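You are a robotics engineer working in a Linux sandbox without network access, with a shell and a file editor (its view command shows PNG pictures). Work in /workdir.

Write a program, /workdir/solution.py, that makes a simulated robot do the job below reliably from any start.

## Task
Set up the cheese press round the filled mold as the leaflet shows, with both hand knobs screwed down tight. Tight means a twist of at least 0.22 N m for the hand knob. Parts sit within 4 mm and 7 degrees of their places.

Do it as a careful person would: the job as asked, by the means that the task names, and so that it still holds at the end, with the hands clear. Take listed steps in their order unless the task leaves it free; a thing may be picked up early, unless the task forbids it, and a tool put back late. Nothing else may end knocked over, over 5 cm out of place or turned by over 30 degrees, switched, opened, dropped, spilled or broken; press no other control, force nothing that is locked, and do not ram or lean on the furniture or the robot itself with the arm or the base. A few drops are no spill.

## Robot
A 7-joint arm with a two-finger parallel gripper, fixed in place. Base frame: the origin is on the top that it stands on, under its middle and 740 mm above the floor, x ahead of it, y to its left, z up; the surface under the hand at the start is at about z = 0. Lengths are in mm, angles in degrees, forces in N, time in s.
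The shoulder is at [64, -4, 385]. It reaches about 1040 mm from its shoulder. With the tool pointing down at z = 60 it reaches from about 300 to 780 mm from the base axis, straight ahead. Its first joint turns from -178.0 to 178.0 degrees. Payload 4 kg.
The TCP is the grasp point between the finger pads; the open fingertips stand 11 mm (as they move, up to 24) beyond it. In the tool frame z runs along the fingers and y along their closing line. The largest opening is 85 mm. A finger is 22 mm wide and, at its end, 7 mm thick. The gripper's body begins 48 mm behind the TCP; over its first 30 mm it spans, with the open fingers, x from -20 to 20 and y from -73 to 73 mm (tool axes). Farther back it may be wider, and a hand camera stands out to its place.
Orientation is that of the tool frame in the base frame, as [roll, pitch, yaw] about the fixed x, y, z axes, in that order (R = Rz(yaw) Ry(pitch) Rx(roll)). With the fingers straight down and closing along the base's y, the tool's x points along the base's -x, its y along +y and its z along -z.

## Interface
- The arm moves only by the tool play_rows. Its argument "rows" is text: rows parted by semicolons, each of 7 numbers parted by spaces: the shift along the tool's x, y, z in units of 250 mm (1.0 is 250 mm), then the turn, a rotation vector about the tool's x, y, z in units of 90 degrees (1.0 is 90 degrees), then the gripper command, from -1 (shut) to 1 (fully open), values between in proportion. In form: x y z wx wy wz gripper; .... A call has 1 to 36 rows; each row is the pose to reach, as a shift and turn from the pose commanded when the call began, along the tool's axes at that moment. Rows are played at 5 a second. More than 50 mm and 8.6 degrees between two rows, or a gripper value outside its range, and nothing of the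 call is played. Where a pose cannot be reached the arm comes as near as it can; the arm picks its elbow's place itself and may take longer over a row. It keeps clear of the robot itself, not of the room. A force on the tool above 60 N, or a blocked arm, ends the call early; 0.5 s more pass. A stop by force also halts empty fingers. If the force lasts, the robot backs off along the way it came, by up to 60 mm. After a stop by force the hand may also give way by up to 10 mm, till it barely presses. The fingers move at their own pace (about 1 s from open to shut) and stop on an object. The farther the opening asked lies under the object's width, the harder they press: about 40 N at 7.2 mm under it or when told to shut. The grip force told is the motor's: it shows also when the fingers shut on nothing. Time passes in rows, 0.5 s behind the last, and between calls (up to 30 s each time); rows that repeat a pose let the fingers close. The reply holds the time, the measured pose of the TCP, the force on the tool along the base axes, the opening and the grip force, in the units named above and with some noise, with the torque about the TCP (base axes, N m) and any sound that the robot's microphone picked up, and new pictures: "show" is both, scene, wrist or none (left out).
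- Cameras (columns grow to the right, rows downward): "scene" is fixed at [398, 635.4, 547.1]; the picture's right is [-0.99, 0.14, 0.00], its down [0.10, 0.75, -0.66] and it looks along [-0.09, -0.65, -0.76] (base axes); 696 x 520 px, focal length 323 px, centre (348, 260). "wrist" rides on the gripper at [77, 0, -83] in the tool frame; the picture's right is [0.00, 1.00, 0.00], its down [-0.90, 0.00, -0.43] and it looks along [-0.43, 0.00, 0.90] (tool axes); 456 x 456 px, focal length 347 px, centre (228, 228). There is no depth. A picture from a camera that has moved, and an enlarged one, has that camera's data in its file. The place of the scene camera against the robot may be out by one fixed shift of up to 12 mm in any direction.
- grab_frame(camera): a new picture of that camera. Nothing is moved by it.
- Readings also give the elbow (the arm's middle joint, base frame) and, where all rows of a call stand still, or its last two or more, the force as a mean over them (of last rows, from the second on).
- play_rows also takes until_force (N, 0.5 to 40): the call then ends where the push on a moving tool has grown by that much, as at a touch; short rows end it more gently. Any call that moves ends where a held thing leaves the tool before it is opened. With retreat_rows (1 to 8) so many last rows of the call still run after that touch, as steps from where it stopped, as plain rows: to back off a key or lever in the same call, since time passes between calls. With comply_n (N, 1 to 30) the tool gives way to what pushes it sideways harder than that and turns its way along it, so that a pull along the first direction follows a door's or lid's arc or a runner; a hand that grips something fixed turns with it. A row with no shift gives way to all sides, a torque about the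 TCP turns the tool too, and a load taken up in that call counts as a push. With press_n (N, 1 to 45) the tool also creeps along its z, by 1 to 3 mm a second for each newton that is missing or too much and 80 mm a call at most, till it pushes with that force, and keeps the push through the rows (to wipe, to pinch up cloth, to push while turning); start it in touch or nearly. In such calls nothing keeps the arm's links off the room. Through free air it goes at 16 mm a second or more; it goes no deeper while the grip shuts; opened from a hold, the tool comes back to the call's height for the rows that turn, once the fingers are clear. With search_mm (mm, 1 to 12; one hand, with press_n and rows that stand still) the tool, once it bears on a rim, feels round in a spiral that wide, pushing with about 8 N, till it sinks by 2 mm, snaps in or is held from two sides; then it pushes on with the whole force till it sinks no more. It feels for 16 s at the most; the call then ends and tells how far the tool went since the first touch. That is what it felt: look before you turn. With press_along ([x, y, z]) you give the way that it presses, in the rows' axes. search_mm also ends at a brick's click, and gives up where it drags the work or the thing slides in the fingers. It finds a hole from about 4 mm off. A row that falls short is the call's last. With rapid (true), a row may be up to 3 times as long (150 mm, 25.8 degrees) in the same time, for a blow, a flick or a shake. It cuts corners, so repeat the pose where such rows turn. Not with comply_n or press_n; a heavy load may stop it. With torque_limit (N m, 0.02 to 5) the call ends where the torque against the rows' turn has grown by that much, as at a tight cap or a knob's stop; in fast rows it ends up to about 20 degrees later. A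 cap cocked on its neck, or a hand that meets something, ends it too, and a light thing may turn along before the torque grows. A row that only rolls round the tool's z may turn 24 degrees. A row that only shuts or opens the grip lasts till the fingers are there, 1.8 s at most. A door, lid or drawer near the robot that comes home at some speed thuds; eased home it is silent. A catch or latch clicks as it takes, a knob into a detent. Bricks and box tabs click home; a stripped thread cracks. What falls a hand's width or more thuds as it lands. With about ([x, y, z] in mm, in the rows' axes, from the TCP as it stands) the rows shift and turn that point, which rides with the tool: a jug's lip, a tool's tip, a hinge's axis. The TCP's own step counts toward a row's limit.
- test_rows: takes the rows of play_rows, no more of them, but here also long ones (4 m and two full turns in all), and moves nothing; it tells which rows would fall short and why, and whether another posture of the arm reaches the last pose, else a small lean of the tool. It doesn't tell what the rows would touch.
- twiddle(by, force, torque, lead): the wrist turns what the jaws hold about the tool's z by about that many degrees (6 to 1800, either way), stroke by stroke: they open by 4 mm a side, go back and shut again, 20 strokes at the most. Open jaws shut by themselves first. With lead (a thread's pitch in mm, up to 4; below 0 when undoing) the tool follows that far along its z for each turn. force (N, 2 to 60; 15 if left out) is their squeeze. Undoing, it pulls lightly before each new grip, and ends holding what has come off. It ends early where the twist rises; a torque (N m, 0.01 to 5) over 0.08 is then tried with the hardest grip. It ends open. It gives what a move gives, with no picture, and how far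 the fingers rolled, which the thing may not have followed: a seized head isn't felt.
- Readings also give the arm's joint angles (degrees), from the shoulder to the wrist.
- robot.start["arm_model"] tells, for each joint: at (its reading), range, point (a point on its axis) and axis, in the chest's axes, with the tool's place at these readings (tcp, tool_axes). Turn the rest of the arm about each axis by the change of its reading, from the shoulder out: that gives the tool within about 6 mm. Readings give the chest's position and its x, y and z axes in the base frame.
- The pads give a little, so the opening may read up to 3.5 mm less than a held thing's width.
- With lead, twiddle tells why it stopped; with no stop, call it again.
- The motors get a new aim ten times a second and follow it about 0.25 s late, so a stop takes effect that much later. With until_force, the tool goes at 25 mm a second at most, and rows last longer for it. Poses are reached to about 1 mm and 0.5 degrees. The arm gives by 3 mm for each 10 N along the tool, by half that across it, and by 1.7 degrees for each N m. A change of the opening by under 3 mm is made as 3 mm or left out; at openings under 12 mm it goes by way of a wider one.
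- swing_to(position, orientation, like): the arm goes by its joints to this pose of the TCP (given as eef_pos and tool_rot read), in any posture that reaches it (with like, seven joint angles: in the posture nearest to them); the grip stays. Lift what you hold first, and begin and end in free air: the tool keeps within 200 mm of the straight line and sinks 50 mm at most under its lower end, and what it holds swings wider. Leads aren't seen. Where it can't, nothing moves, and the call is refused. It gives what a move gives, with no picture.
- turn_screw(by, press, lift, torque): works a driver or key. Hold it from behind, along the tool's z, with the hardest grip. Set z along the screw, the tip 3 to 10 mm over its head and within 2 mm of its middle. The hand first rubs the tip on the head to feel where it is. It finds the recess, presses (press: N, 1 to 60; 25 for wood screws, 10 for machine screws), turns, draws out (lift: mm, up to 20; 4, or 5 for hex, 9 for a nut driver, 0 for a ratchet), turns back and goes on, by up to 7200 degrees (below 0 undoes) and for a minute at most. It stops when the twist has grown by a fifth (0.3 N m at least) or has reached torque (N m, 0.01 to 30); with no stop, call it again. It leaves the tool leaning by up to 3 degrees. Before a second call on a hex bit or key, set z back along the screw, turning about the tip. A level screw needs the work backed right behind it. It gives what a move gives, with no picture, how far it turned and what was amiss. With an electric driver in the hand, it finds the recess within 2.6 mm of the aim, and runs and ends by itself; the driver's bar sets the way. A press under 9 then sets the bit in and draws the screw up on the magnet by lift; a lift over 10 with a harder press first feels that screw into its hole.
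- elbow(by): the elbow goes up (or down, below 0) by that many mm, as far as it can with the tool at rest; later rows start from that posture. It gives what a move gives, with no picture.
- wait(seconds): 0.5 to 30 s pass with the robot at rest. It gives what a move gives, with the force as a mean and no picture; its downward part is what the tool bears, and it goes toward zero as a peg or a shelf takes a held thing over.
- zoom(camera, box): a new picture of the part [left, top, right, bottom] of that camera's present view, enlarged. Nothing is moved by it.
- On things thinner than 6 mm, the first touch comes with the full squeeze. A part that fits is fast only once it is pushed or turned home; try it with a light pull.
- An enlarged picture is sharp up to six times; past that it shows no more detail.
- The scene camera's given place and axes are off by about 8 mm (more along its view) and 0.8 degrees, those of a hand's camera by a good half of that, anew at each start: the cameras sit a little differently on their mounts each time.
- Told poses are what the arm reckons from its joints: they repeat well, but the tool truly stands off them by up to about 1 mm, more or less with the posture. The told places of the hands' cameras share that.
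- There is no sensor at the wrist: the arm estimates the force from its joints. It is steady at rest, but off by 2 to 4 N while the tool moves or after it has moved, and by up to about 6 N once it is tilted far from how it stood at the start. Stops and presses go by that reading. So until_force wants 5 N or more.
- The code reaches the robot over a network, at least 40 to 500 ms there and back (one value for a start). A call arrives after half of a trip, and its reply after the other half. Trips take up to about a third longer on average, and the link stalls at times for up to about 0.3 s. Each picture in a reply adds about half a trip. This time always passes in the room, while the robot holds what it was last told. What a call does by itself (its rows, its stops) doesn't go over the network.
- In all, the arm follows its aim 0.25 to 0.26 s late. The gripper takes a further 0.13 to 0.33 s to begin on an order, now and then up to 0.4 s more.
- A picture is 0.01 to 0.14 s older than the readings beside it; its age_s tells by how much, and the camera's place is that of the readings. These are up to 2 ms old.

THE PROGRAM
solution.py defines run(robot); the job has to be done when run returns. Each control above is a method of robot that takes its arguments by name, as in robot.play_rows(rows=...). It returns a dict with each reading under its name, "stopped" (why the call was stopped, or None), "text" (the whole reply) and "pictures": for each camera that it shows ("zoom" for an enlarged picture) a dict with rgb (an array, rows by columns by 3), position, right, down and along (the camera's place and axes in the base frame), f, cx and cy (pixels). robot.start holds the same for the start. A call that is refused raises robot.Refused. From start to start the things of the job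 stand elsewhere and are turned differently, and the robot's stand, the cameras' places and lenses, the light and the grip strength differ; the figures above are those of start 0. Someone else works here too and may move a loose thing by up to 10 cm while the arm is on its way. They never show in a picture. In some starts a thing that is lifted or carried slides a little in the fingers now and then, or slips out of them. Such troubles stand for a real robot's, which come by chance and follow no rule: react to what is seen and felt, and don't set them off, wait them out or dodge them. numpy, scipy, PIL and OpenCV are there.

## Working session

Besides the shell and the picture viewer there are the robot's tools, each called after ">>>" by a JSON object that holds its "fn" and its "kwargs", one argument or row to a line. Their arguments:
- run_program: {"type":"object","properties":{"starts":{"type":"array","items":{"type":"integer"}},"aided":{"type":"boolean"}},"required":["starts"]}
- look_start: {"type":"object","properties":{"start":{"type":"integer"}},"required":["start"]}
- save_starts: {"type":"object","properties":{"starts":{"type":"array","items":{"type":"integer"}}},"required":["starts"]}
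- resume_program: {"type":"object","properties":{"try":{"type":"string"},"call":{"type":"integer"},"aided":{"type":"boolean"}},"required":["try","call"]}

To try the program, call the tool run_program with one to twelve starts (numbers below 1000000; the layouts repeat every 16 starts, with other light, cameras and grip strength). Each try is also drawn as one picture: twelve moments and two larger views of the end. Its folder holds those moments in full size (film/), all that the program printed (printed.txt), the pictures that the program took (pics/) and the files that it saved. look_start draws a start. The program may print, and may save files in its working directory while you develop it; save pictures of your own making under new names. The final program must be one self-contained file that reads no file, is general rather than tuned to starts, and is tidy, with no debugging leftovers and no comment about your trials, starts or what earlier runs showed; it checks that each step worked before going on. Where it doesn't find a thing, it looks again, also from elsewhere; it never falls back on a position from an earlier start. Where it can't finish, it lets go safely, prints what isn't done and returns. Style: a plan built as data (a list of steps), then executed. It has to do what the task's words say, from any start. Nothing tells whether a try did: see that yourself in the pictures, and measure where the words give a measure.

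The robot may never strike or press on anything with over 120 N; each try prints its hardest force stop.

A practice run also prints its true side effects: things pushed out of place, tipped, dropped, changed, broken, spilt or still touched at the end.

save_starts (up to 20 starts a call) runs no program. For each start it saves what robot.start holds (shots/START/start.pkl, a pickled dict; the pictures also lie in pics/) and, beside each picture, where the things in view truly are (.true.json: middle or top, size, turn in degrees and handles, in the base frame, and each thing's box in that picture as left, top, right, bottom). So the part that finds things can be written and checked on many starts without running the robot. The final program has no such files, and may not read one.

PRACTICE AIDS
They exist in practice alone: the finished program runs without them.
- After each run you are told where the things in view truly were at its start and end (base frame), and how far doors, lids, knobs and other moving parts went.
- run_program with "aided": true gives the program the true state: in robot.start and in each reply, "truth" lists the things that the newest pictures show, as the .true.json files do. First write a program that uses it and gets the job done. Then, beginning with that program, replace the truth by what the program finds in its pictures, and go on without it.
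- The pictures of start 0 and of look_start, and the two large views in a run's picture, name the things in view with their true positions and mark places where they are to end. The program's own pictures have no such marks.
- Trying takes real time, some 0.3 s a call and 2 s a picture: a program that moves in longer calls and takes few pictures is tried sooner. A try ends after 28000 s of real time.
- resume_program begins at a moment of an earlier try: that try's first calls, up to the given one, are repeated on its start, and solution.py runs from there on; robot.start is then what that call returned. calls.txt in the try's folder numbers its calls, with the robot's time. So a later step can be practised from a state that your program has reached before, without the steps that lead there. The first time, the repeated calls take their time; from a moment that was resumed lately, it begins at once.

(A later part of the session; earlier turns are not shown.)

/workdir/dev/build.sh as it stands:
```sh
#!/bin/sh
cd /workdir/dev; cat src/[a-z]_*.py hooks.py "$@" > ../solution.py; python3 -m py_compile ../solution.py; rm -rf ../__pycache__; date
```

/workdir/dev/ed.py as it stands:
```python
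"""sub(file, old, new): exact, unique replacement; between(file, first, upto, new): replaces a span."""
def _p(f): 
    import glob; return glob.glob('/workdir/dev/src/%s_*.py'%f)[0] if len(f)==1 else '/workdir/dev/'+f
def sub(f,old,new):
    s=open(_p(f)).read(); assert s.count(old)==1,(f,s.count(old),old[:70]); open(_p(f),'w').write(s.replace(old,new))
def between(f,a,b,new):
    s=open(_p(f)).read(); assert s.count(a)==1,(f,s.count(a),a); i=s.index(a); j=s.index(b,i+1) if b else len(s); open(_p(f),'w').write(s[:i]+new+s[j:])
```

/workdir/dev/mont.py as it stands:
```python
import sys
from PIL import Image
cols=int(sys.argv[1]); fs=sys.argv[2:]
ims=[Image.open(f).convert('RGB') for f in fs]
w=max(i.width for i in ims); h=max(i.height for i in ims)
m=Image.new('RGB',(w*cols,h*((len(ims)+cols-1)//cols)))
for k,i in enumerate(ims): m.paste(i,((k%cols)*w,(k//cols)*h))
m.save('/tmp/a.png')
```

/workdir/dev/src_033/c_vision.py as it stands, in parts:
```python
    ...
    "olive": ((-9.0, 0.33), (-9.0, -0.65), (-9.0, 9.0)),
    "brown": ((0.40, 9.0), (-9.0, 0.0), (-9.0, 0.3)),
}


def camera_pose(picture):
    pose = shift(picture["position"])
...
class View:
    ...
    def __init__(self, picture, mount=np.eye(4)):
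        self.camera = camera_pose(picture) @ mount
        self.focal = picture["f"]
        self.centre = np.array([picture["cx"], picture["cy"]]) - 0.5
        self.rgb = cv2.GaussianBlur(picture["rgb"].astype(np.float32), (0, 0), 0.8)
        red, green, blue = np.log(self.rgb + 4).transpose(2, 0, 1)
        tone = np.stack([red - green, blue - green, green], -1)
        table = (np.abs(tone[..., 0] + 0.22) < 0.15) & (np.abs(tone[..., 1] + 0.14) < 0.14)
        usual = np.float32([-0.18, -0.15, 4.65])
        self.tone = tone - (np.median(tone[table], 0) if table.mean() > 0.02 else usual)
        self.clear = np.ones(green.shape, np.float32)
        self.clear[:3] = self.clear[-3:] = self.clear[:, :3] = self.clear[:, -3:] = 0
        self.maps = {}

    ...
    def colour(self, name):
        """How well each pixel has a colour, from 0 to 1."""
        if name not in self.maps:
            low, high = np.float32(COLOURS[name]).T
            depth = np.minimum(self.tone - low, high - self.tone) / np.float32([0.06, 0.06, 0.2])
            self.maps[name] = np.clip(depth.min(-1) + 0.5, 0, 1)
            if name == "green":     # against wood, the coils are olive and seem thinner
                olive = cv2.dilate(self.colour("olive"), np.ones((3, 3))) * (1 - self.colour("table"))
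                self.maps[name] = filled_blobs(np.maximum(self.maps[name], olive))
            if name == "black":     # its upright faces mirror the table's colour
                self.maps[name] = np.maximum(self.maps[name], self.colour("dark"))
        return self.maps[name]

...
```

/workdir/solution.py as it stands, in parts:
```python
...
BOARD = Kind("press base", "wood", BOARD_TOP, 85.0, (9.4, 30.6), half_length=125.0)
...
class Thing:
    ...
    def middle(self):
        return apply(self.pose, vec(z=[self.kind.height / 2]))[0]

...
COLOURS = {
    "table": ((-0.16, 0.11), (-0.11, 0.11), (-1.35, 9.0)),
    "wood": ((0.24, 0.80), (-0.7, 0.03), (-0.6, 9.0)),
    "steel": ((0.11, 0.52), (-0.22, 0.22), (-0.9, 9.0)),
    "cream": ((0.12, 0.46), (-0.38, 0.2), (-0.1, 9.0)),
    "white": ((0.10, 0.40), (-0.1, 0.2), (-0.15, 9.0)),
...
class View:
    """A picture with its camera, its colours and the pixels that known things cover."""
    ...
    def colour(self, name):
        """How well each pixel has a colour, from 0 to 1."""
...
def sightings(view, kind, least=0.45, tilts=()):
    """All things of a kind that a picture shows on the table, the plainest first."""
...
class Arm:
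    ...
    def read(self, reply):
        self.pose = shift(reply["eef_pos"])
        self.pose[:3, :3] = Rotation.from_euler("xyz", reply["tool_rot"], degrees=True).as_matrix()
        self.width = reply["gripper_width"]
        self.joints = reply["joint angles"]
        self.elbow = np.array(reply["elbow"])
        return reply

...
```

View /tmp/a.png

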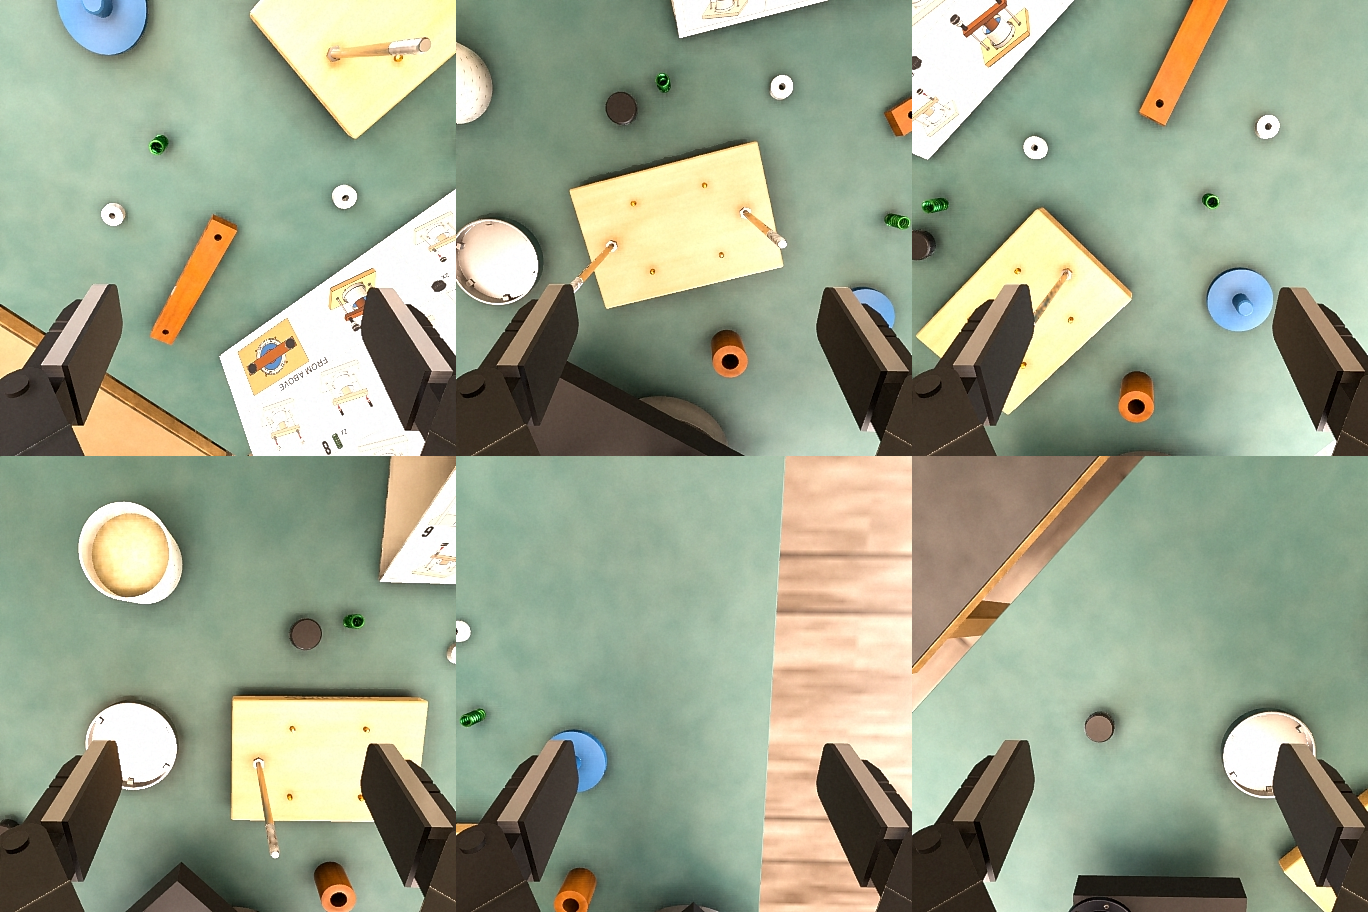

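```bash
cd /workdir/dev; sh build.sh; cat > t_bright.py <<'EOF'
import os,sys,pickle,glob,json
os.chdir('/tmp')
exec(open('/workdir/solution.py').read())
D='/workdir/runs/034_start185/pics/'
def view(n):
    p=json.load(open(D+'%03d_wrist.json'%n)); p['rgb']=np.array(_Im.open(D+'%03d_wrist.png'%n).convert('RGB'))
    v=View(p); cover_hand
    return v
for n,pts in ((5,dict(board=(220,225),board2=(160,200),side=(210,166),pan=(45,255),pan2=(30,275),mold=(15,85),knob=(165,108),collar=(320,80),pusher=(273,340),bar=(445,125),leaf=(270,10))),
              (0,dict(board=(330,90),bar=(195,280),fol=(80,20))),
              (12,dict(board=(330,300),mold=(100,65),mold2=(170,115),curd=(130,100),pan=(140,290),knob=(305,177),pusher=(335,415),pushertop=(335,430))),
              (8,dict(board=(70,280),bar=(270,50),pusher=(225,385),pushertop=(225,417))),(20,dict(knob=(187,270),pan=(350,300)))):
    v=view(n)
    for k,(x,y) in pts.items():
        print(n,k,v.rgb[y,x].round(),v.tone[y,x],[c for c in COLOURS if v.colour(c)[y,x]>.5])
    print([(t.middle.round(),round(t.score,2)) for t in sightings(v,BOARD,0.1)])
EOF
OMP_NUM_THREADS=1 python3 t_bright.py; sed -n 280,522p src/f_work.py
```

```text
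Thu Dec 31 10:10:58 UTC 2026
5 board [255. 248. 182.] [ 0.17 -0.15  0.51] ['steel', 'cream']
5 board2 [255. 247. 180.] [ 0.17 -0.15  0.51] ['steel', 'cream']
5 side [253. 241. 172.] [ 0.19 -0.17  0.48] ['steel', 'cream']
5 pan [254. 254. 252.] [0.14 0.15 0.54] ['steel', 'cream', 'white']
5 pan2 [253. 253. 254.] [0.14 0.16 0.54] ['steel', 'cream', 'white']
5 mold [254. 254. 241.] [0.14 0.1  0.54] ['steel', 'cream', 'white']
5 knob [64. 52. 42.] [ 0.33 -0.04 -0.98] ['black']
5 collar [254. 254. 253.] [0.14 0.15 0.54] ['steel', 'cream', 'white']
5 pusher [107.  51.   4.] [ 0.84 -1.83 -1.01] ['brown']
5 bar [253. 149.  75.] [ 0.66 -0.51  0.02] ['wood', 'brown']
5 leaf [248. 245. 223.] [0.15 0.07 0.5 ] ['steel', 'cream', 'white']
[]
0 board [255. 255. 199.] [ 0.15 -0.1   0.31] ['steel', 'cream']
0 bar [253. 147.  39.] [ 0.68 -1.12 -0.23] ['brown']
0 fol [148. 198. 253.] [-0.13  0.38  0.06] ['blue']
[(array([1041., -143.,   16.]), np.float64(0.52))]
12 board [253. 253. 211.] [ 0.14 -0.01  0.46] ['steel', 'cream', 'white']
12 mold [255. 254. 238.] [0.14 0.1  0.46] ['steel', 'cream', 'white']
12 mold2 [255. 254. 254.] [0.14 0.16 0.46] ['steel', 'cream', 'white']
12 curd [255. 255. 215.] [ 0.14 -0.    0.46] ['steel', 'cream', 'white']
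12 pan [254. 253. 254.] [0.14 0.17 0.46] ['steel', 'cream', 'white']
12 knob [96. 77. 65.] [ 0.34 -0.01 -0.7 ] ['steel', 'black']
12 pusher [95. 47.  6.] [ 0.8  -1.49 -1.16] ['brown']
12 pushertop [249. 156.  90.] [ 0.59 -0.37 -0.02] ['wood', 'brown']
[]
8 board [255. 254. 185.] [ 0.14 -0.17  0.34] ['steel', 'cream']
8 bar [253. 150.  46.] [ 0.64 -0.98 -0.18] ['brown']
8 pusher [126.  62.   4.] [ 0.81 -1.92 -1.02] ['brown']
8 pushertop [235. 123.  46.] [ 0.77 -0.8  -0.37] ['brown']
[]
20 knob [149. 122. 102.] [ 0.33 -0.02 -0.33] ['wood', 'steel', 'black']
20 pan [255. 254. 255.] [0.14 0.15 0.39] ['steel', 'cream', 'white']
[(array([-143.,  708.,   16.]), np.float64(0.47))]

    def follow_press(self):
        """Finds the press anew after it has been shifted, and with it all that is fitted to it."""
        room, views = self.room, []
        for swivel in (-60, 60):
            self.aim_at(origin(room.board) + [0, 0, 60], 450.0, swivel, -15)
            views.append(self.look_past_hand())
        found = max((match_on_table(view, BOARD, origin(room.board), 120) for view in views), key=lambda t: t.score)
        board = found.pose @ turn([0, 0, 180 * (found.pose[:3, 0] @ room.board[:3, 0] < 0)])
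        board[2, 3] = room.board[2, 3]
        for bare, reaches in (({}, (8, 5, 3)), (room.rods_bare_from(), (4, 3, 2))):
            board, _, share = fit(views, press_outline(bare), board, board, (4, 4, 0.1, 0, 0, 2), reaches)
        note("followed press", found.score, share, origin(inverse(room.board) @ board), rotation_vector(inverse(room.board) @ board))
        if share > 0.4:
            for thing in room.fitted:
                thing.pose = board @ inverse(room.board) @ thing.pose
            room.board = board

    def still_loose(self, kind):
        """How many things of a kind must be lying on the table."""
        away = self.room.fitted + [self.held] * bool(self.held)
        return PARTS.count(kind) - sum(t.kind is kind for t in away)

    def missing(self, kind):
        return sum(t.kind is kind for t in self.room.loose) < self.still_loose(kind)

    def take_stock(self, views, sure=()):
        """Brings the list of loose things up to date with some pictures."""
        kinds = [kind for kind in dict.fromkeys(PARTS) if self.still_loose(kind) > 0]
        things = [verified(views, t) for view in views for kind in kinds
                  for t in sightings(view, kind, tilts=kind.tilts * (kind in self.tumbled))]
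        things = [t for t in things if t.score > 0.5]
        things += [t for t in self.room.loose if not any(shows_gone(view, t) for view in views)]
        things = [t for t in things if sum(np.linalg.norm(t.middle - p) < 25 for p in self.in_vain) < 2]
        kept = list(sure)
        for thing in sorted(things, key=lambda t: -t.score):
            apart = not any(overlap(thing, t) for t in kept)
            if apart and sum(t.kind is thing.kind for t in kept) < self.still_loose(thing.kind):
                kept.append(thing)
        self.room.loose = kept

    def lookout(self, spot):
        return apply(self.room.table, vec([spot[0]], [spot[1]]))[0]

    def survey(self, step=None):
        """Finds the wall, the leaflet and the parts."""
        room = self.room
        self.last_place = origin(room.board)
        for count, spot in enumerate(LOOKOUTS):
            with suppress(Setback):
                self.aim_at(self.lookout(spot), 540.0)
                self.overviews.append(self.look())
            if count == 0:
                continue
            room.wall = find_wall(self.overviews, room.table)
            if room.leaflet is None:
                room.leaflet = find_leaflet([self.table_only(view) for view in self.overviews], room.table)
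            if room.leaflet is not None:
                room.loose = []
                self.take_stock([self.table_only(view) for view in self.overviews])
                if len(room.loose) == len(PARTS):
                    return
        if room.leaflet is None:
            raise Setback("the leaflet was not found")

    def search(self, kind):
        """Looks for a part round the place where it was last, on the press and all over the table."""
        room = self.room
        near, press = self.last_place * [1, 1, 0], origin(room.board) + 40 * UP
        spots = sorted((self.lookout(s) for s in LOOKOUTS), key=lambda p: np.linalg.norm(p - near))
        for swivel in (0, 100, -100):
            stops = [(near, 400.0, swivel)] + [(press, 380.0, swivel + s) for s in (-50, 50) if kind in self.tumbled]
            for point, distance, side in stops + [(p, 500.0, swivel) for p in spots]:
                try:
                    self.aim_at(point, distance, side, past_things=point is not press)
                except Setback:
                    continue
                view = self.look_for(kind)
                on_press = kind in self.tumbled and distance < 450
                strays = matches_on_press([view], kind, room.rests(kind, press, 180.0)) if on_press else []
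                self.take_stock([self.table_only(view)])
                if self.missing(kind) and strays and likeliest(strays).score > 0.5:
                    room.loose.append(likeliest(strays))
                    self.take_stock([])
                if not self.missing(kind):
                    return
            self.tumbled.add(kind)
            self.in_vain = []
        if not any(t.kind is kind for t in room.loose):
            raise Setback(f"no {kind.name} was found")

    def examine(self, thing):
        """Finds from two sides how a part lies, unless it can only be standing on the table."""
        kind, views = thing.kind, []
        rests = self.room.rests(kind, thing.middle, 36.0)
        if not (rests or kind.tilts):
            return
        for swivel in (75, -75):
            self.aim_at(thing.middle, 235.0 + max(kind.radius, kind.half_length), swivel, 5.0, past_things=True)
            views.append(self.look_for(kind))
        found = matches_on_table(views, kind, thing.middle) + matches_on_press(views, kind, rests)
        self.note_place(thing, likeliest(found), self.table_only(views[-1]))

    def note_place(self, thing, seen, view):
        """Takes over what a close look has shown of a part and its neighbours."""
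        self.room.loose.remove(thing)
        if seen.score < 0.4:
            self.take_stock([view])
            raise self.mishap(thing, f"the {thing.kind.name} is not where it was")
        thing.pose, thing.score = seen.pose, 1.0
        self.take_stock([view], [thing])

    def mishap(self, thing, words):
        self.last_place = thing.middle
        self.tumbled.add(thing.kind)
        return Setback(words)

    # ------------------------------------------------------------ picking up

    def grips(self, thing):
        """The ways to grip a thing, with an infinite cost where there is no room."""
        grips = self.priced(turning_grips(thing) if thing.tilt else upright_grips(thing), thing)
        if (thing.tilt or thing.kind is PAN) and not np.isfinite(grips.cost).any():
            return self.priced(fetching_grips(thing), thing)
        return grips

    def priced(self, grips, thing):
        """Adds to the grips' costs what the reach and the room round them make of them."""
        tools, balls = grips.tool, hand_balls(grips.width + 20)
        clearance = np.min([self.room_for(tools @ shift([0, 0, -back]), balls, [thing]) - margin
                            for back, margin in ((0, 0), (HOVER / 2, 0), (HOVER, 6))], 0)
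        body = moved_balls(tools, balls)
        above_table = (body[..., 2] - body[..., 3] - 4 * (balls[:, 2] < -20)).min(1) > 0
        good = (clearance > 2) & above_table & self.arm.reaches(shift(30 * UP) @ tools)
        for rise in np.arange(30, 180, 30):
            good[good] = self.room.clearance(body[good] + [0, 0, rise, 0], [thing], stand=False) > 2
        costs = (grips.cost + 0.1 * np.abs(self.swivels(tools)) - 3 * np.clip(clearance, 0, 16)
                 + 12 * ~self.arm.reaches(tools, 8))
        grips.cost = np.where(good, costs, np.inf)
        return grips

    def measure(self, thing):
        """A close look at a part on the table."""
        kind, view = thing.kind, self.look_for(thing.kind)
        mirrored = kind is PAN and view.tool[2, 0] < -np.sin(np.radians(PAN_LEAN))
        if thing.standing and not mirrored:
            match = match_on_table(self.table_only(view), kind, thing.middle, max(20.0, kind.half_length))
            seen = Thing(kind, fit_on_table([view], match, 2.5).pose, match.score)
        else:                   # this view tells less than the earlier ones
            seen = Thing(kind, thing.pose, 1.0 - shows_gone(view, thing))
        note("measured", thing.kind.name, seen.score, seen.middle - thing.middle)
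        if kind is PAN and not mirrored:
            seen.pose = towards_lug(view, seen)
        self.note_place(thing, seen, self.table_only(view))

    def hover_over(self, thing):
        """Goes to where the fingers point at a part, and measures it there. Gives the grip."""
        for count in range(5):
            grips = self.grips(thing)
            self.arm.opening = grips.width + 20
            hovers = grips.tool @ shift([0, 0, -HOVER])
            errors = inverse(self.arm.pose) @ hovers
            here = (np.linalg.norm(origin(errors), axis=1) < 12) & (np.abs(rotation_vector(errors)).max(1) < 6)
            costs = grips.cost - 15 * here
            k = np.argmin(costs)
            if count and here[k] and np.isfinite(costs[k]):
                self.arm.line(hovers[k])
                return grips.pick(k)
            self.travel_to_any(hovers, costs)
            self.measure(thing)
        raise Setback(f"found no grip on the {thing.kind.name}")

    def reach_for(self, thing):
        """Brings the open fingers round a part. Gives the grip."""
        arm, kind = self.arm, thing.kind
        grip = self.hover_over(thing)
        hover = arm.aim
        arrived = arm.feel(grip.tool, 9.0) or np.linalg.norm(origin(arm.pose) - origin(grip.tool)) < 2.5
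        view = self.look()
        seen = fit_on_table([view], Thing(kind, grip.thing), 1.2)
        note("before closing", arrived, seen.score, colour_share(view, seen), origin(seen.pose) - origin(grip.thing))
        if seen.score < 0.3:    # its edges may be lost in the hand's shadow
            seen.pose = grip.thing
        if not arrived or colour_share(view, seen) < (0.7 if seen.score < 0.3 else 0.3):
            arm.line(hover)
            raise self.mishap(thing, f"the {kind.name} is not between the fingers")
        goal = seen.pose @ inverse(grip.thing) @ grip.tool
        if np.linalg.norm(origin(goal) - origin(arm.pose)) > 1:
            arm.line(goal)
        grip.thing = seen.pose
        return grip

    def holds(self):
        return max(self.grip.width - self.grip.play - 5, 1.0) < self.arm.width < self.grip.width + 3

    def pick_up(self, thing):
        """Grips a part and lifts it a little."""
        arm, kind = self.arm, thing.kind
        self.grip = self.reach_for(thing)
        arm.grip(0)
        note("gripped", kind.name, arm.width, self.grip.square, self.grip.next_tilt)
        if not self.holds():
            arm.grip(self.grip.width + 20)
            arm.line(arm.backed(HOVER))
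            raise self.mishap(thing, f"the fingers did not shut on the {kind.name}")
        relative = inverse(arm.pose) @ self.grip.thing
        aside = Thing(kind, relative).middle[1]
        relative[1, 3] += np.sign(aside) * kind.grip_offset - aside
        self.room.loose.remove(thing)
        self.held, self.misfits = Thing(kind, relative), 0
        if not arm.follow(self.way_out(), 10.0):
            raise Setback(f"the {kind.name} did not come up")

    def way_out(self):
        """The shortest way that lifts the part just gripped and brings it out from under the stand."""
        asides = np.concatenate([vec([0.0])] + [spokes(24) * r for r in (10, 20, 35, 50, 75, 100, 130)])
        ways = shift(np.multiply.outer([0.2, 0.6, 1.0], asides) + 25 * UP) @ self.arm.aim
        above = apply(ways[-1] @ self.held.pose, thing_balls(self.held.kind)[:, :3]) * [1, 1, 0] + PLATE[0] * UP
        clearance = np.min([self.room_for(poses, self.balls()) for poses in ways], 0)
        return ways[:, np.argmax((box_distance(above, *PLATE).min(1) > 18) & (clearance > 0))]

    def fetch(self, kind):
        """Gets a part into a square grip, setting it upright or in an easier place first if need be."""
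        for _ in range(6):
            if not self.held:
                if self.in_vain:
                    self.take_stock([])
                if self.missing(kind):
                    self.search(kind)
                thing = next(t for t in self.room.loose if t.kind is kind)
                self.in_vain.append(thing.middle)
                if kind in self.tumbled:
                    self.examine(thing)
                self.pick_up(thing)
                self.in_vain = []
            if self.grip.square and self.misfits < 2:
                return
            self.set_aside()
        raise Setback(f"found no square grip on the {kind.name}")

    # ------------------------------------------------------------ putting down

    def check_grip(self, view):
```

```bash
cd /workdir/dev; python3 - <<'EOF'
from ed import *
sub('c','''    "brown": ((0.40, 9.0), (-9.0, 0.0), (-9.0, 0.3)),
}
''','''    "brown": ((0.40, 9.0), (-9.0, 0.0), (-9.0, 0.3)),
}
# Ranges of log(green / blue) that are left of the light colours where the red is over-exposed.
BLEACHED = {"wood": (0.1, 0.6), "steel": (-0.1, 0.1), "cream": (-0.1, 0.2), "white": (-0.1, 0.1)}
''')
sub('c','''        self.clear = np.ones(green.shape, np.float32)
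''','''        self.bleached = np.where(self.rgb[..., 0] > 245, green - blue, np.inf)
        self.clear = np.ones(green.shape, np.float32)
''')
sub('c','''            if name == "green":     # against''','''            if name in BLEACHED:
                low, high = BLEACHED[name]
                self.maps[name][(low < self.bleached) & (self.bleached < high)] = 1
            if name == "green":     # against''')
EOF
sh build.sh; OMP_NUM_THREADS=1 python3 t_bright.py | grep '^\['
```

```text
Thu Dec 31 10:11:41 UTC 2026
[(array([347., 162.,  16.]), np.float64(0.96))]
[(array([344., 116.,  16.]), np.float64(0.57)), (array([1041., -143.,   16.]), np.float64(0.52)), (array([760.,  38.,  16.]), np.float64(0.29))]
[(array([347., 165.,  16.]), np.float64(0.8)), (array([416., 595.,  16.]), np.float64(0.23))]
[(array([347., 157.,  16.]), np.float64(0.86))]
[(array([-142.,  708.,   16.]), np.float64(0.48))]
```

>>> {"fn": "save_starts", "kwargs": {
  "starts": [1000,1001,1002,1003,1004,1005,1006,1007,1008,1009,1010,1011,1012,1013,1014,1015,1016,1017,1018,1019]
}}

```text
shots/1000: start.pkl, pics/000_scene.true.json, pics/000_wrist.true.json
shots/1001: start.pkl, pics/000_scene.true.json, pics/000_wrist.true.json
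shots/1002: start.pkl, pics/000_scene.true.json, pics/000_wrist.true.json
shots/1003: start.pkl, pics/000_scene.true.json, pics/000_wrist.true.json
shots/1004: start.pkl, pics/000_scene.true.json, pics/000_wrist.true.json
shots/1005: start.pkl, pics/000_scene.true.json, pics/000_wrist.true.json
shots/1006: start.pkl, pics/000_scene.true.json, pics/000_wrist.true.json
shots/1007: start.pkl, pics/000_scene.true.json, pics/000_wrist.true.json
shots/1008: start.pkl, pics/000_scene.true.json, pics/000_wrist.true.json
shots/1009: start.pkl, pics/000_scene.true.json, pics/000_wrist.true.json
shots/1010: start.pkl, pics/000_scene.true.json, pics/000_wrist.true.json
shots/1011: start.pkl, pics/000_scene.true.json, pics/000_wrist.true.json
shots/1012: start.pkl, pics/000_scene.true.json, pics/000_wrist.true.json
shots/1013: start.pkl, pics/000_scene.true.json, pics/000_wrist.true.json
shots/1014: start.pkl, pics/000_scene.true.json, pics/000_wrist.true.json
shots/1015: start.pkl, pics/000_scene.true.json, pics/000_wrist.true.json
shots/1016: start.pkl, pics/000_scene.true.json, pics/000_wrist.true.json
shots/1017: start.pkl, pics/000_scene.true.json, pics/000_wrist.true.json
shots/1018: start.pkl, pics/000_scene.true.json, pics/000_wrist.true.json
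shots/1019: start.pkl, pics/000_scene.true.json, pics/000_wrist.true.json
```

>>> {"fn": "save_starts", "kwargs": {
  "starts": [1020,1021,1022,1023,1024,1025,1026,1027,1028,1029,1030,1031,1032,1033,1034,1035,1036,1037,1038,1039]
}}

```text
shots/1020: start.pkl, pics/000_scene.true.json, pics/000_wrist.true.json
shots/1021: start.pkl, pics/000_scene.true.json, pics/000_wrist.true.json
shots/1022: start.pkl, pics/000_scene.true.json, pics/000_wrist.true.json
shots/1023: start.pkl, pics/000_scene.true.json, pics/000_wrist.true.json
shots/1024: start.pkl, pics/000_scene.true.json, pics/000_wrist.true.json
shots/1025: start.pkl, pics/000_scene.true.json, pics/000_wrist.true.json
shots/1026: start.pkl, pics/000_scene.true.json, pics/000_wrist.true.json
shots/1027: start.pkl, pics/000_scene.true.json, pics/000_wrist.true.json
shots/1028: start.pkl, pics/000_scene.true.json, pics/000_wrist.true.json
shots/1029: start.pkl, pics/000_scene.true.json, pics/000_wrist.true.json
shots/1030: start.pkl, pics/000_scene.true.json, pics/000_wrist.true.json
shots/1031: start.pkl, pics/000_scene.true.json, pics/000_wrist.true.json
shots/1032: start.pkl, pics/000_scene.true.json, pics/000_wrist.true.json
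shots/1033: start.pkl, pics/000_scene.true.json, pics/000_wrist.true.json
shots/1034: start.pkl, pics/000_scene.true.json, pics/000_wrist.true.json
shots/1035: start.pkl, pics/000_scene.true.json, pics/000_wrist.true.json
shots/1036: start.pkl, pics/000_scene.true.json, pics/000_wrist.true.json
shots/1037: start.pkl, pics/000_scene.true.json, pics/000_wrist.true.json
shots/1038: start.pkl, pics/000_scene.true.json, pics/000_wrist.true.json
shots/1039: start.pkl, pics/000_scene.true.json, pics/000_wrist.true.json
```

>>> {"fn": "save_starts", "kwargs": {
  "starts": [1040,1041,1042,1043,1044,1045,1046,1047,1048,1049,1050,1051,1052,1053,1054,1055,1056,1057,1058,1059]
}}

```text
shots/1040: start.pkl, pics/000_scene.true.json, pics/000_wrist.true.json
shots/1041: start.pkl, pics/000_scene.true.json, pics/000_wrist.true.json
shots/1042: start.pkl, pics/000_scene.true.json, pics/000_wrist.true.json
shots/1043: start.pkl, pics/000_scene.true.json, pics/000_wrist.true.json
shots/1044: start.pkl, pics/000_scene.true.json, pics/000_wrist.true.json
shots/1045: start.pkl, pics/000_scene.true.json, pics/000_wrist.true.json
shots/1046: start.pkl, pics/000_scene.true.json, pics/000_wrist.true.json
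shots/1047: start.pkl, pics/000_scene.true.json, pics/000_wrist.true.json
shots/1048: start.pkl, pics/000_scene.true.json, pics/000_wrist.true.json
shots/1049: start.pkl, pics/000_scene.true.json, pics/000_wrist.true.json
shots/1050: start.pkl, pics/000_scene.true.json, pics/000_wrist.true.json
shots/1051: start.pkl, pics/000_scene.true.json, pics/000_wrist.true.json
shots/1052: start.pkl, pics/000_scene.true.json, pics/000_wrist.true.json
shots/1053: start.pkl, pics/000_scene.true.json, pics/000_wrist.true.json
shots/1054: start.pkl, pics/000_scene.true.json, pics/000_wrist.true.json
shots/1055: start.pkl, pics/000_scene.true.json, pics/000_wrist.true.json
shots/1056: start.pkl, pics/000_scene.true.json, pics/000_wrist.true.json
shots/1057: start.pkl, pics/000_scene.true.json, pics/000_wrist.true.json
shots/1058: start.pkl, pics/000_scene.true.json, pics/000_wrist.true.json
shots/1059: start.pkl, pics/000_scene.true.json, pics/000_wrist.true.json
```

>>> {"fn": "save_starts", "kwargs": {
  "starts": [1060,1061,1062,1063,1064,1065,1066,1067,1068,1069,1070,1071,1072,1073,1074,1075,1076,1077,1078,1079]
}}

```text
shots/1060: start.pkl, pics/000_scene.true.json, pics/000_wrist.true.json
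shots/1061: start.pkl, pics/000_scene.true.json, pics/000_wrist.true.json
shots/1062: start.pkl, pics/000_scene.true.json, pics/000_wrist.true.json
shots/1063: start.pkl, pics/000_scene.true.json, pics/000_wrist.true.json
shots/1064: start.pkl, pics/000_scene.true.json, pics/000_wrist.true.json
shots/1065: start.pkl, pics/000_scene.true.json, pics/000_wrist.true.json
shots/1066: start.pkl, pics/000_scene.true.json, pics/000_wrist.true.json
shots/1067: start.pkl, pics/000_scene.true.json, pics/000_wrist.true.json
shots/1068: start.pkl, pics/000_scene.true.json, pics/000_wrist.true.json
shots/1069: start.pkl, pics/000_scene.true.json, pics/000_wrist.true.json
shots/1070: start.pkl, pics/000_scene.true.json, pics/000_wrist.true.json
shots/1071: start.pkl, pics/000_scene.true.json, pics/000_wrist.true.json
shots/1072: start.pkl, pics/000_scene.true.json, pics/000_wrist.true.json
shots/1073: start.pkl, pics/000_scene.true.json, pics/000_wrist.true.json
shots/1074: start.pkl, pics/000_scene.true.json, pics/000_wrist.true.json
shots/1075: start.pkl, pics/000_scene.true.json, pics/000_wrist.true.json
shots/1076: start.pkl, pics/000_scene.true.json, pics/000_wrist.true.json
shots/1077: start.pkl, pics/000_scene.true.json, pics/000_wrist.true.json
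shots/1078: start.pkl, pics/000_scene.true.json, pics/000_wrist.true.json
shots/1079: start.pkl, pics/000_scene.true.json, pics/000_wrist.true.json
```

>>> {"fn": "save_starts", "kwargs": {
  "starts": [1080,1081,1082,1083,1084,1085,1086,1087,1088,1089,1090,1091,1092,1093,1094,1095,1096,1097,1098,1099]
}}

```text
shots/1080: start.pkl, pics/000_scene.true.json, pics/000_wrist.true.json
shots/1081: start.pkl, pics/000_scene.true.json, pics/000_wrist.true.json
shots/1082: start.pkl, pics/000_scene.true.json, pics/000_wrist.true.json
shots/1083: start.pkl, pics/000_scene.true.json, pics/000_wrist.true.json
shots/1084: start.pkl, pics/000_scene.true.json, pics/000_wrist.true.json
shots/1085: start.pkl, pics/000_scene.true.json, pics/000_wrist.true.json
shots/1086: start.pkl, pics/000_scene.true.json, pics/000_wrist.true.json
shots/1087: start.pkl, pics/000_scene.true.json, pics/000_wrist.true.json
shots/1088: start.pkl, pics/000_scene.true.json, pics/000_wrist.true.json
shots/1089: start.pkl, pics/000_scene.true.json, pics/000_wrist.true.json
shots/1090: start.pkl, pics/000_scene.true.json, pics/000_wrist.true.json
shots/1091: start.pkl, pics/000_scene.true.json, pics/000_wrist.true.json
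shots/1092: start.pkl, pics/000_scene.true.json, pics/000_wrist.true.json
shots/1093: start.pkl, pics/000_scene.true.json, pics/000_wrist.true.json
shots/1094: start.pkl, pics/000_scene.true.json, pics/000_wrist.true.json
shots/1095: start.pkl, pics/000_scene.true.json, pics/000_wrist.true.json
shots/1096: start.pkl, pics/000_scene.true.json, pics/000_wrist.true.json
shots/1097: start.pkl, pics/000_scene.true.json, pics/000_wrist.true.json
shots/1098: start.pkl, pics/000_scene.true.json, pics/000_wrist.true.json
shots/1099: start.pkl, pics/000_scene.true.json, pics/000_wrist.true.json
```

>>> {"fn": "save_starts", "kwargs": {
  "starts": [1100,1101,1102,1103,1104,1105,1106,1107,1108,1109,1110,1111,1112,1113,1114,1115,1116,1117,1118,1119]
}}

```text
shots/1100: start.pkl, pics/000_scene.true.json, pics/000_wrist.true.json
shots/1101: start.pkl, pics/000_scene.true.json, pics/000_wrist.true.json
shots/1102: start.pkl, pics/000_scene.true.json, pics/000_wrist.true.json
shots/1103: start.pkl, pics/000_scene.true.json, pics/000_wrist.true.json
shots/1104: start.pkl, pics/000_scene.true.json, pics/000_wrist.true.json
shots/1105: start.pkl, pics/000_scene.true.json, pics/000_wrist.true.json
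shots/1106: start.pkl, pics/000_scene.true.json, pics/000_wrist.true.json
shots/1107: start.pkl, pics/000_scene.true.json, pics/000_wrist.true.json
shots/1108: start.pkl, pics/000_scene.true.json, pics/000_wrist.true.json
shots/1109: start.pkl, pics/000_scene.true.json, pics/000_wrist.true.json
shots/1110: start.pkl, pics/000_scene.true.json, pics/000_wrist.true.json
shots/1111: start.pkl, pics/000_scene.true.json, pics/000_wrist.true.json
shots/1112: start.pkl, pics/000_scene.true.json, pics/000_wrist.true.json
shots/1113: start.pkl, pics/000_scene.true.json, pics/000_wrist.true.json
shots/1114: start.pkl, pics/000_scene.true.json, pics/000_wrist.true.json
shots/1115: start.pkl, pics/000_scene.true.json, pics/000_wrist.true.json
shots/1116: start.pkl, pics/000_scene.true.json, pics/000_wrist.true.json
shots/1117: start.pkl, pics/000_scene.true.json, pics/000_wrist.true.json
shots/1118: start.pkl, pics/000_scene.true.json, pics/000_wrist.true.json
shots/1119: start.pkl, pics/000_scene.true.json, pics/000_wrist.true.json
```

>>> {"fn": "save_starts", "kwargs": {
  "starts": [1120,1121,1122,1123,1124,1125,1126,1127,1128,1129,1130,1131,1132,1133,1134,1135,1136,1137,1138,1139]
}}

```text
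shots/1120: start.pkl, pics/000_scene.true.json, pics/000_wrist.true.json
shots/1121: start.pkl, pics/000_scene.true.json, pics/000_wrist.true.json
shots/1122: start.pkl, pics/000_scene.true.json, pics/000_wrist.true.json
shots/1123: start.pkl, pics/000_scene.true.json, pics/000_wrist.true.json
shots/1124: start.pkl, pics/000_scene.true.json, pics/000_wrist.true.json
shots/1125: start.pkl, pics/000_scene.true.json, pics/000_wrist.true.json
shots/1126: start.pkl, pics/000_scene.true.json, pics/000_wrist.true.json
shots/1127: start.pkl, pics/000_scene.true.json, pics/000_wrist.true.json
shots/1128: start.pkl, pics/000_scene.true.json, pics/000_wrist.true.json
shots/1129: start.pkl, pics/000_scene.true.json, pics/000_wrist.true.json
shots/1130: start.pkl, pics/000_scene.true.json, pics/000_wrist.true.json
shots/1131: start.pkl, pics/000_scene.true.json, pics/000_wrist.true.json
shots/1132: start.pkl, pics/000_scene.true.json, pics/000_wrist.true.json
shots/1133: start.pkl, pics/000_scene.true.json, pics/000_wrist.true.json
shots/1134: start.pkl, pics/000_scene.true.json, pics/000_wrist.true.json
shots/1135: start.pkl, pics/000_scene.true.json, pics/000_wrist.true.json
shots/1136: start.pkl, pics/000_scene.true.json, pics/000_wrist.true.json
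shots/1137: start.pkl, pics/000_scene.true.json, pics/000_wrist.true.json
shots/1138: start.pkl, pics/000_scene.true.json, pics/000_wrist.true.json
shots/1139: start.pkl, pics/000_scene.true.json, pics/000_wrist.true.json
```

>>> {"fn": "save_starts", "kwargs": {
  "starts": [1140,1141,1142,1143,1144,1145,1146,1147,1148,1149,1150,1151,1152,1153,1154,1155,1156,1157,1158,1159]
}}

```text
shots/1140: start.pkl, pics/000_scene.true.json, pics/000_wrist.true.json
shots/1141: start.pkl, pics/000_scene.true.json, pics/000_wrist.true.json
shots/1142: start.pkl, pics/000_scene.true.json, pics/000_wrist.true.json
shots/1143: start.pkl, pics/000_scene.true.json, pics/000_wrist.true.json
shots/1144: start.pkl, pics/000_scene.true.json, pics/000_wrist.true.json
shots/1145: start.pkl, pics/000_scene.true.json, pics/000_wrist.true.json
shots/1146: start.pkl, pics/000_scene.true.json, pics/000_wrist.true.json
shots/1147: start.pkl, pics/000_scene.true.json, pics/000_wrist.true.json
shots/1148: start.pkl, pics/000_scene.true.json, pics/000_wrist.true.json
shots/1149: start.pkl, pics/000_scene.true.json, pics/000_wrist.true.json
shots/1150: start.pkl, pics/000_scene.true.json, pics/000_wrist.true.json
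shots/1151: start.pkl, pics/000_scene.true.json, pics/000_wrist.true.json
shots/1152: start.pkl, pics/000_scene.true.json, pics/000_wrist.true.json
shots/1153: start.pkl, pics/000_scene.true.json, pics/000_wrist.true.json
shots/1154: start.pkl, pics/000_scene.true.json, pics/000_wrist.true.json
shots/1155: start.pkl, pics/000_scene.true.json, pics/000_wrist.true.json
shots/1156: start.pkl, pics/000_scene.true.json, pics/000_wrist.true.json
shots/1157: start.pkl, pics/000_scene.true.json, pics/000_wrist.true.json
shots/1158: start.pkl, pics/000_scene.true.json, pics/000_wrist.true.json
shots/1159: start.pkl, pics/000_scene.true.json, pics/000_wrist.true.json
```

>>> {"fn": "save_starts", "kwargs": {
  "starts": [1160,1161,1162,1163,1164,1165,1166,1167,1168,1169,1170,1171,1172,1173,1174,1175,1176,1177,1178,1179]
}}

```text
shots/1160: start.pkl, pics/000_scene.true.json, pics/000_wrist.true.json
shots/1161: start.pkl, pics/000_scene.true.json, pics/000_wrist.true.json
shots/1162: start.pkl, pics/000_scene.true.json, pics/000_wrist.true.json
shots/1163: start.pkl, pics/000_scene.true.json, pics/000_wrist.true.json
shots/1164: start.pkl, pics/000_scene.true.json, pics/000_wrist.true.json
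shots/1165: start.pkl, pics/000_scene.true.json, pics/000_wrist.true.json
shots/1166: start.pkl, pics/000_scene.true.json, pics/000_wrist.true.json
shots/1167: start.pkl, pics/000_scene.true.json, pics/000_wrist.true.json
shots/1168: start.pkl, pics/000_scene.true.json, pics/000_wrist.true.json
shots/1169: start.pkl, pics/000_scene.true.json, pics/000_wrist.true.json
shots/1170: start.pkl, pics/000_scene.true.json, pics/000_wrist.true.json
shots/1171: start.pkl, pics/000_scene.true.json, pics/000_wrist.true.json
shots/1172: start.pkl, pics/000_scene.true.json, pics/000_wrist.true.json
shots/1173: start.pkl, pics/000_scene.true.json, pics/000_wrist.true.json
shots/1174: start.pkl, pics/000_scene.true.json, pics/000_wrist.true.json
shots/1175: start.pkl, pics/000_scene.true.json, pics/000_wrist.true.json
shots/1176: start.pkl, pics/000_scene.true.json, pics/000_wrist.true.json
shots/1177: start.pkl, pics/000_scene.true.json, pics/000_wrist.true.json
shots/1178: start.pkl, pics/000_scene.true.json, pics/000_wrist.true.json
shots/1179: start.pkl, pics/000_scene.true.json, pics/000_wrist.true.json
```

>>> {"fn": "save_starts", "kwargs": {
  "starts": [1180,1181,1182,1183,1184,1185,1186,1187,1188,1189,1190,1191,1192,1193,1194,1195,1196,1197,1198,1199]
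}}

```text
shots/1180: start.pkl, pics/000_scene.true.json, pics/000_wrist.true.json
shots/1181: start.pkl, pics/000_scene.true.json, pics/000_wrist.true.json
shots/1182: start.pkl, pics/000_scene.true.json, pics/000_wrist.true.json
shots/1183: start.pkl, pics/000_scene.true.json, pics/000_wrist.true.json
shots/1184: start.pkl, pics/000_scene.true.json, pics/000_wrist.true.json
shots/1185: start.pkl, pics/000_scene.true.json, pics/000_wrist.true.json
shots/1186: start.pkl, pics/000_scene.true.json, pics/000_wrist.true.json
shots/1187: start.pkl, pics/000_scene.true.json, pics/000_wrist.true.json
shots/1188: start.pkl, pics/000_scene.true.json, pics/000_wrist.true.json
shots/1189: start.pkl, pics/000_scene.true.json, pics/000_wrist.true.json
shots/1190: start.pkl, pics/000_scene.true.json, pics/000_wrist.true.json
shots/1191: start.pkl, pics/000_scene.true.json, pics/000_wrist.true.json
shots/1192: start.pkl, pics/000_scene.true.json, pics/000_wrist.true.json
shots/1193: start.pkl, pics/000_scene.true.json, pics/000_wrist.true.json
shots/1194: start.pkl, pics/000_scene.true.json, pics/000_wrist.true.json
shots/1195: start.pkl, pics/000_scene.true.json, pics/000_wrist.true.json
shots/1196: start.pkl, pics/000_scene.true.json, pics/000_wrist.true.json
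shots/1197: start.pkl, pics/000_scene.true.json, pics/000_wrist.true.json
shots/1198: start.pkl, pics/000_scene.true.json, pics/000_wrist.true.json
shots/1199: start.pkl, pics/000_scene.true.json, pics/000_wrist.true.json
```

```bash
cd /workdir/dev; cat > t_expo2.py <<'EOF'
import glob,numpy as np,cv2,re
from PIL import Image
rows={}
for d in sorted(glob.glob('../runs/*_start*'))+sorted(glob.glob('../shots/*')):
    s=int(re.findall(r'(\d+)$',d)[0])
    f=d+'/pics/000_wrist.png'
    if s in rows or not glob.glob(f): continue
    rgb=cv2.GaussianBlur(np.array(Image.open(f).convert('RGB')).astype(np.float32),(0,0),.8)
    r,g,b=np.log(rgb+4).transpose(2,0,1)
    t=(abs(r-g+.22)<.2)&(abs(b-g+.14)<.2)&(g>3.6)&(r-g<-.05)
    rows[s]=[np.median(rgb[t][:,1]) if t.any() else 0,np.median((r-g)[t]),np.median((b-g)[t]),t.mean(),((rgb[...,0]>250)&(g-b>.12)).mean()*100]
np.set_printoptions(precision=2,suppress=True)
for k,name in enumerate(['green','r-g','b-g']):
    o=sorted(rows,key=lambda s:rows[s][k]); print(name)
    for s in o[:5]+o[-(8 if k==0 else 5):]: print('  ',s,np.array(rows[s]))
print(len(rows))
EOF
OMP_NUM_THREADS=1 python3 t_expo2.py
```

```text
green
   1152 [51.56 -0.14 -0.2   0.57  0.  ]
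   1094 [62.7  -0.17 -0.2   0.46  0.  ]
   1117 [73.73 -0.13 -0.18  0.4   0.  ]
   93 [74.97 -0.18 -0.17  0.6   0.  ]
   47 [75.51 -0.22 -0.17  0.57  0.  ]
   25 [142.69  -0.19  -0.1    0.57   0.5 ]
   116 [146.77  -0.14  -0.14   0.69   0.  ]
   69 [149.86  -0.21  -0.09   0.5    0.41]
   1047 [150.14  -0.16  -0.08   0.7    0.  ]
   174 [155.67  -0.2   -0.09   0.47   0.  ]
   1041 [164.02  -0.16  -0.14   0.51  15.48]
   1056 [164.26  -0.15  -0.13   0.69   9.75]
   185 [185.1   -0.15  -0.14   0.56  12.11]
r-g
   152 [98.82 -0.3  -0.05  0.53  0.  ]
   1106 [125.7   -0.3   -0.07   0.45   0.  ]
   130 [97.79 -0.29 -0.13  0.52  0.  ]
   114 [92.35 -0.29 -0.05  0.6   0.  ]
   167 [86.21 -0.29 -0.11  0.46  0.  ]
   1099 [118.12  -0.09  -0.17   0.45   0.  ]
   1090 [93.7  -0.09 -0.24  0.42  0.  ]
   143 [92.05 -0.09 -0.25  0.5   0.  ]
   1131 [88.08 -0.08 -0.14  0.5   0.  ]
   1163 [114.78  -0.07  -0.2    0.19   0.  ]
b-g
   143 [92.05 -0.09 -0.25  0.5   0.  ]
   1090 [93.7  -0.09 -0.24  0.42  0.  ]
   15 [120.02  -0.14  -0.23   0.5    0.  ]
   122 [98.41 -0.18 -0.22  0.45  0.  ]
   1176 [78.06 -0.17 -0.22  0.43  0.  ]
   114 [92.35 -0.29 -0.05  0.6   0.  ]
   1195 [112.4   -0.2   -0.05   0.53   0.  ]
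   152 [98.82 -0.3  -0.05  0.53  0.  ]
   95 [101.26  -0.26  -0.05   0.7    0.  ]
   1134 [116.4   -0.21  -0.05   0.71   0.  ]
362
```

```bash
cd /workdir/dev; sh build.sh; python3 mont.py 4 ../shots/{1056,1041,1152,1094,1163,1131,1106,1090}/pics/000_wrist.png
```

```text
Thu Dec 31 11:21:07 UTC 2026
```

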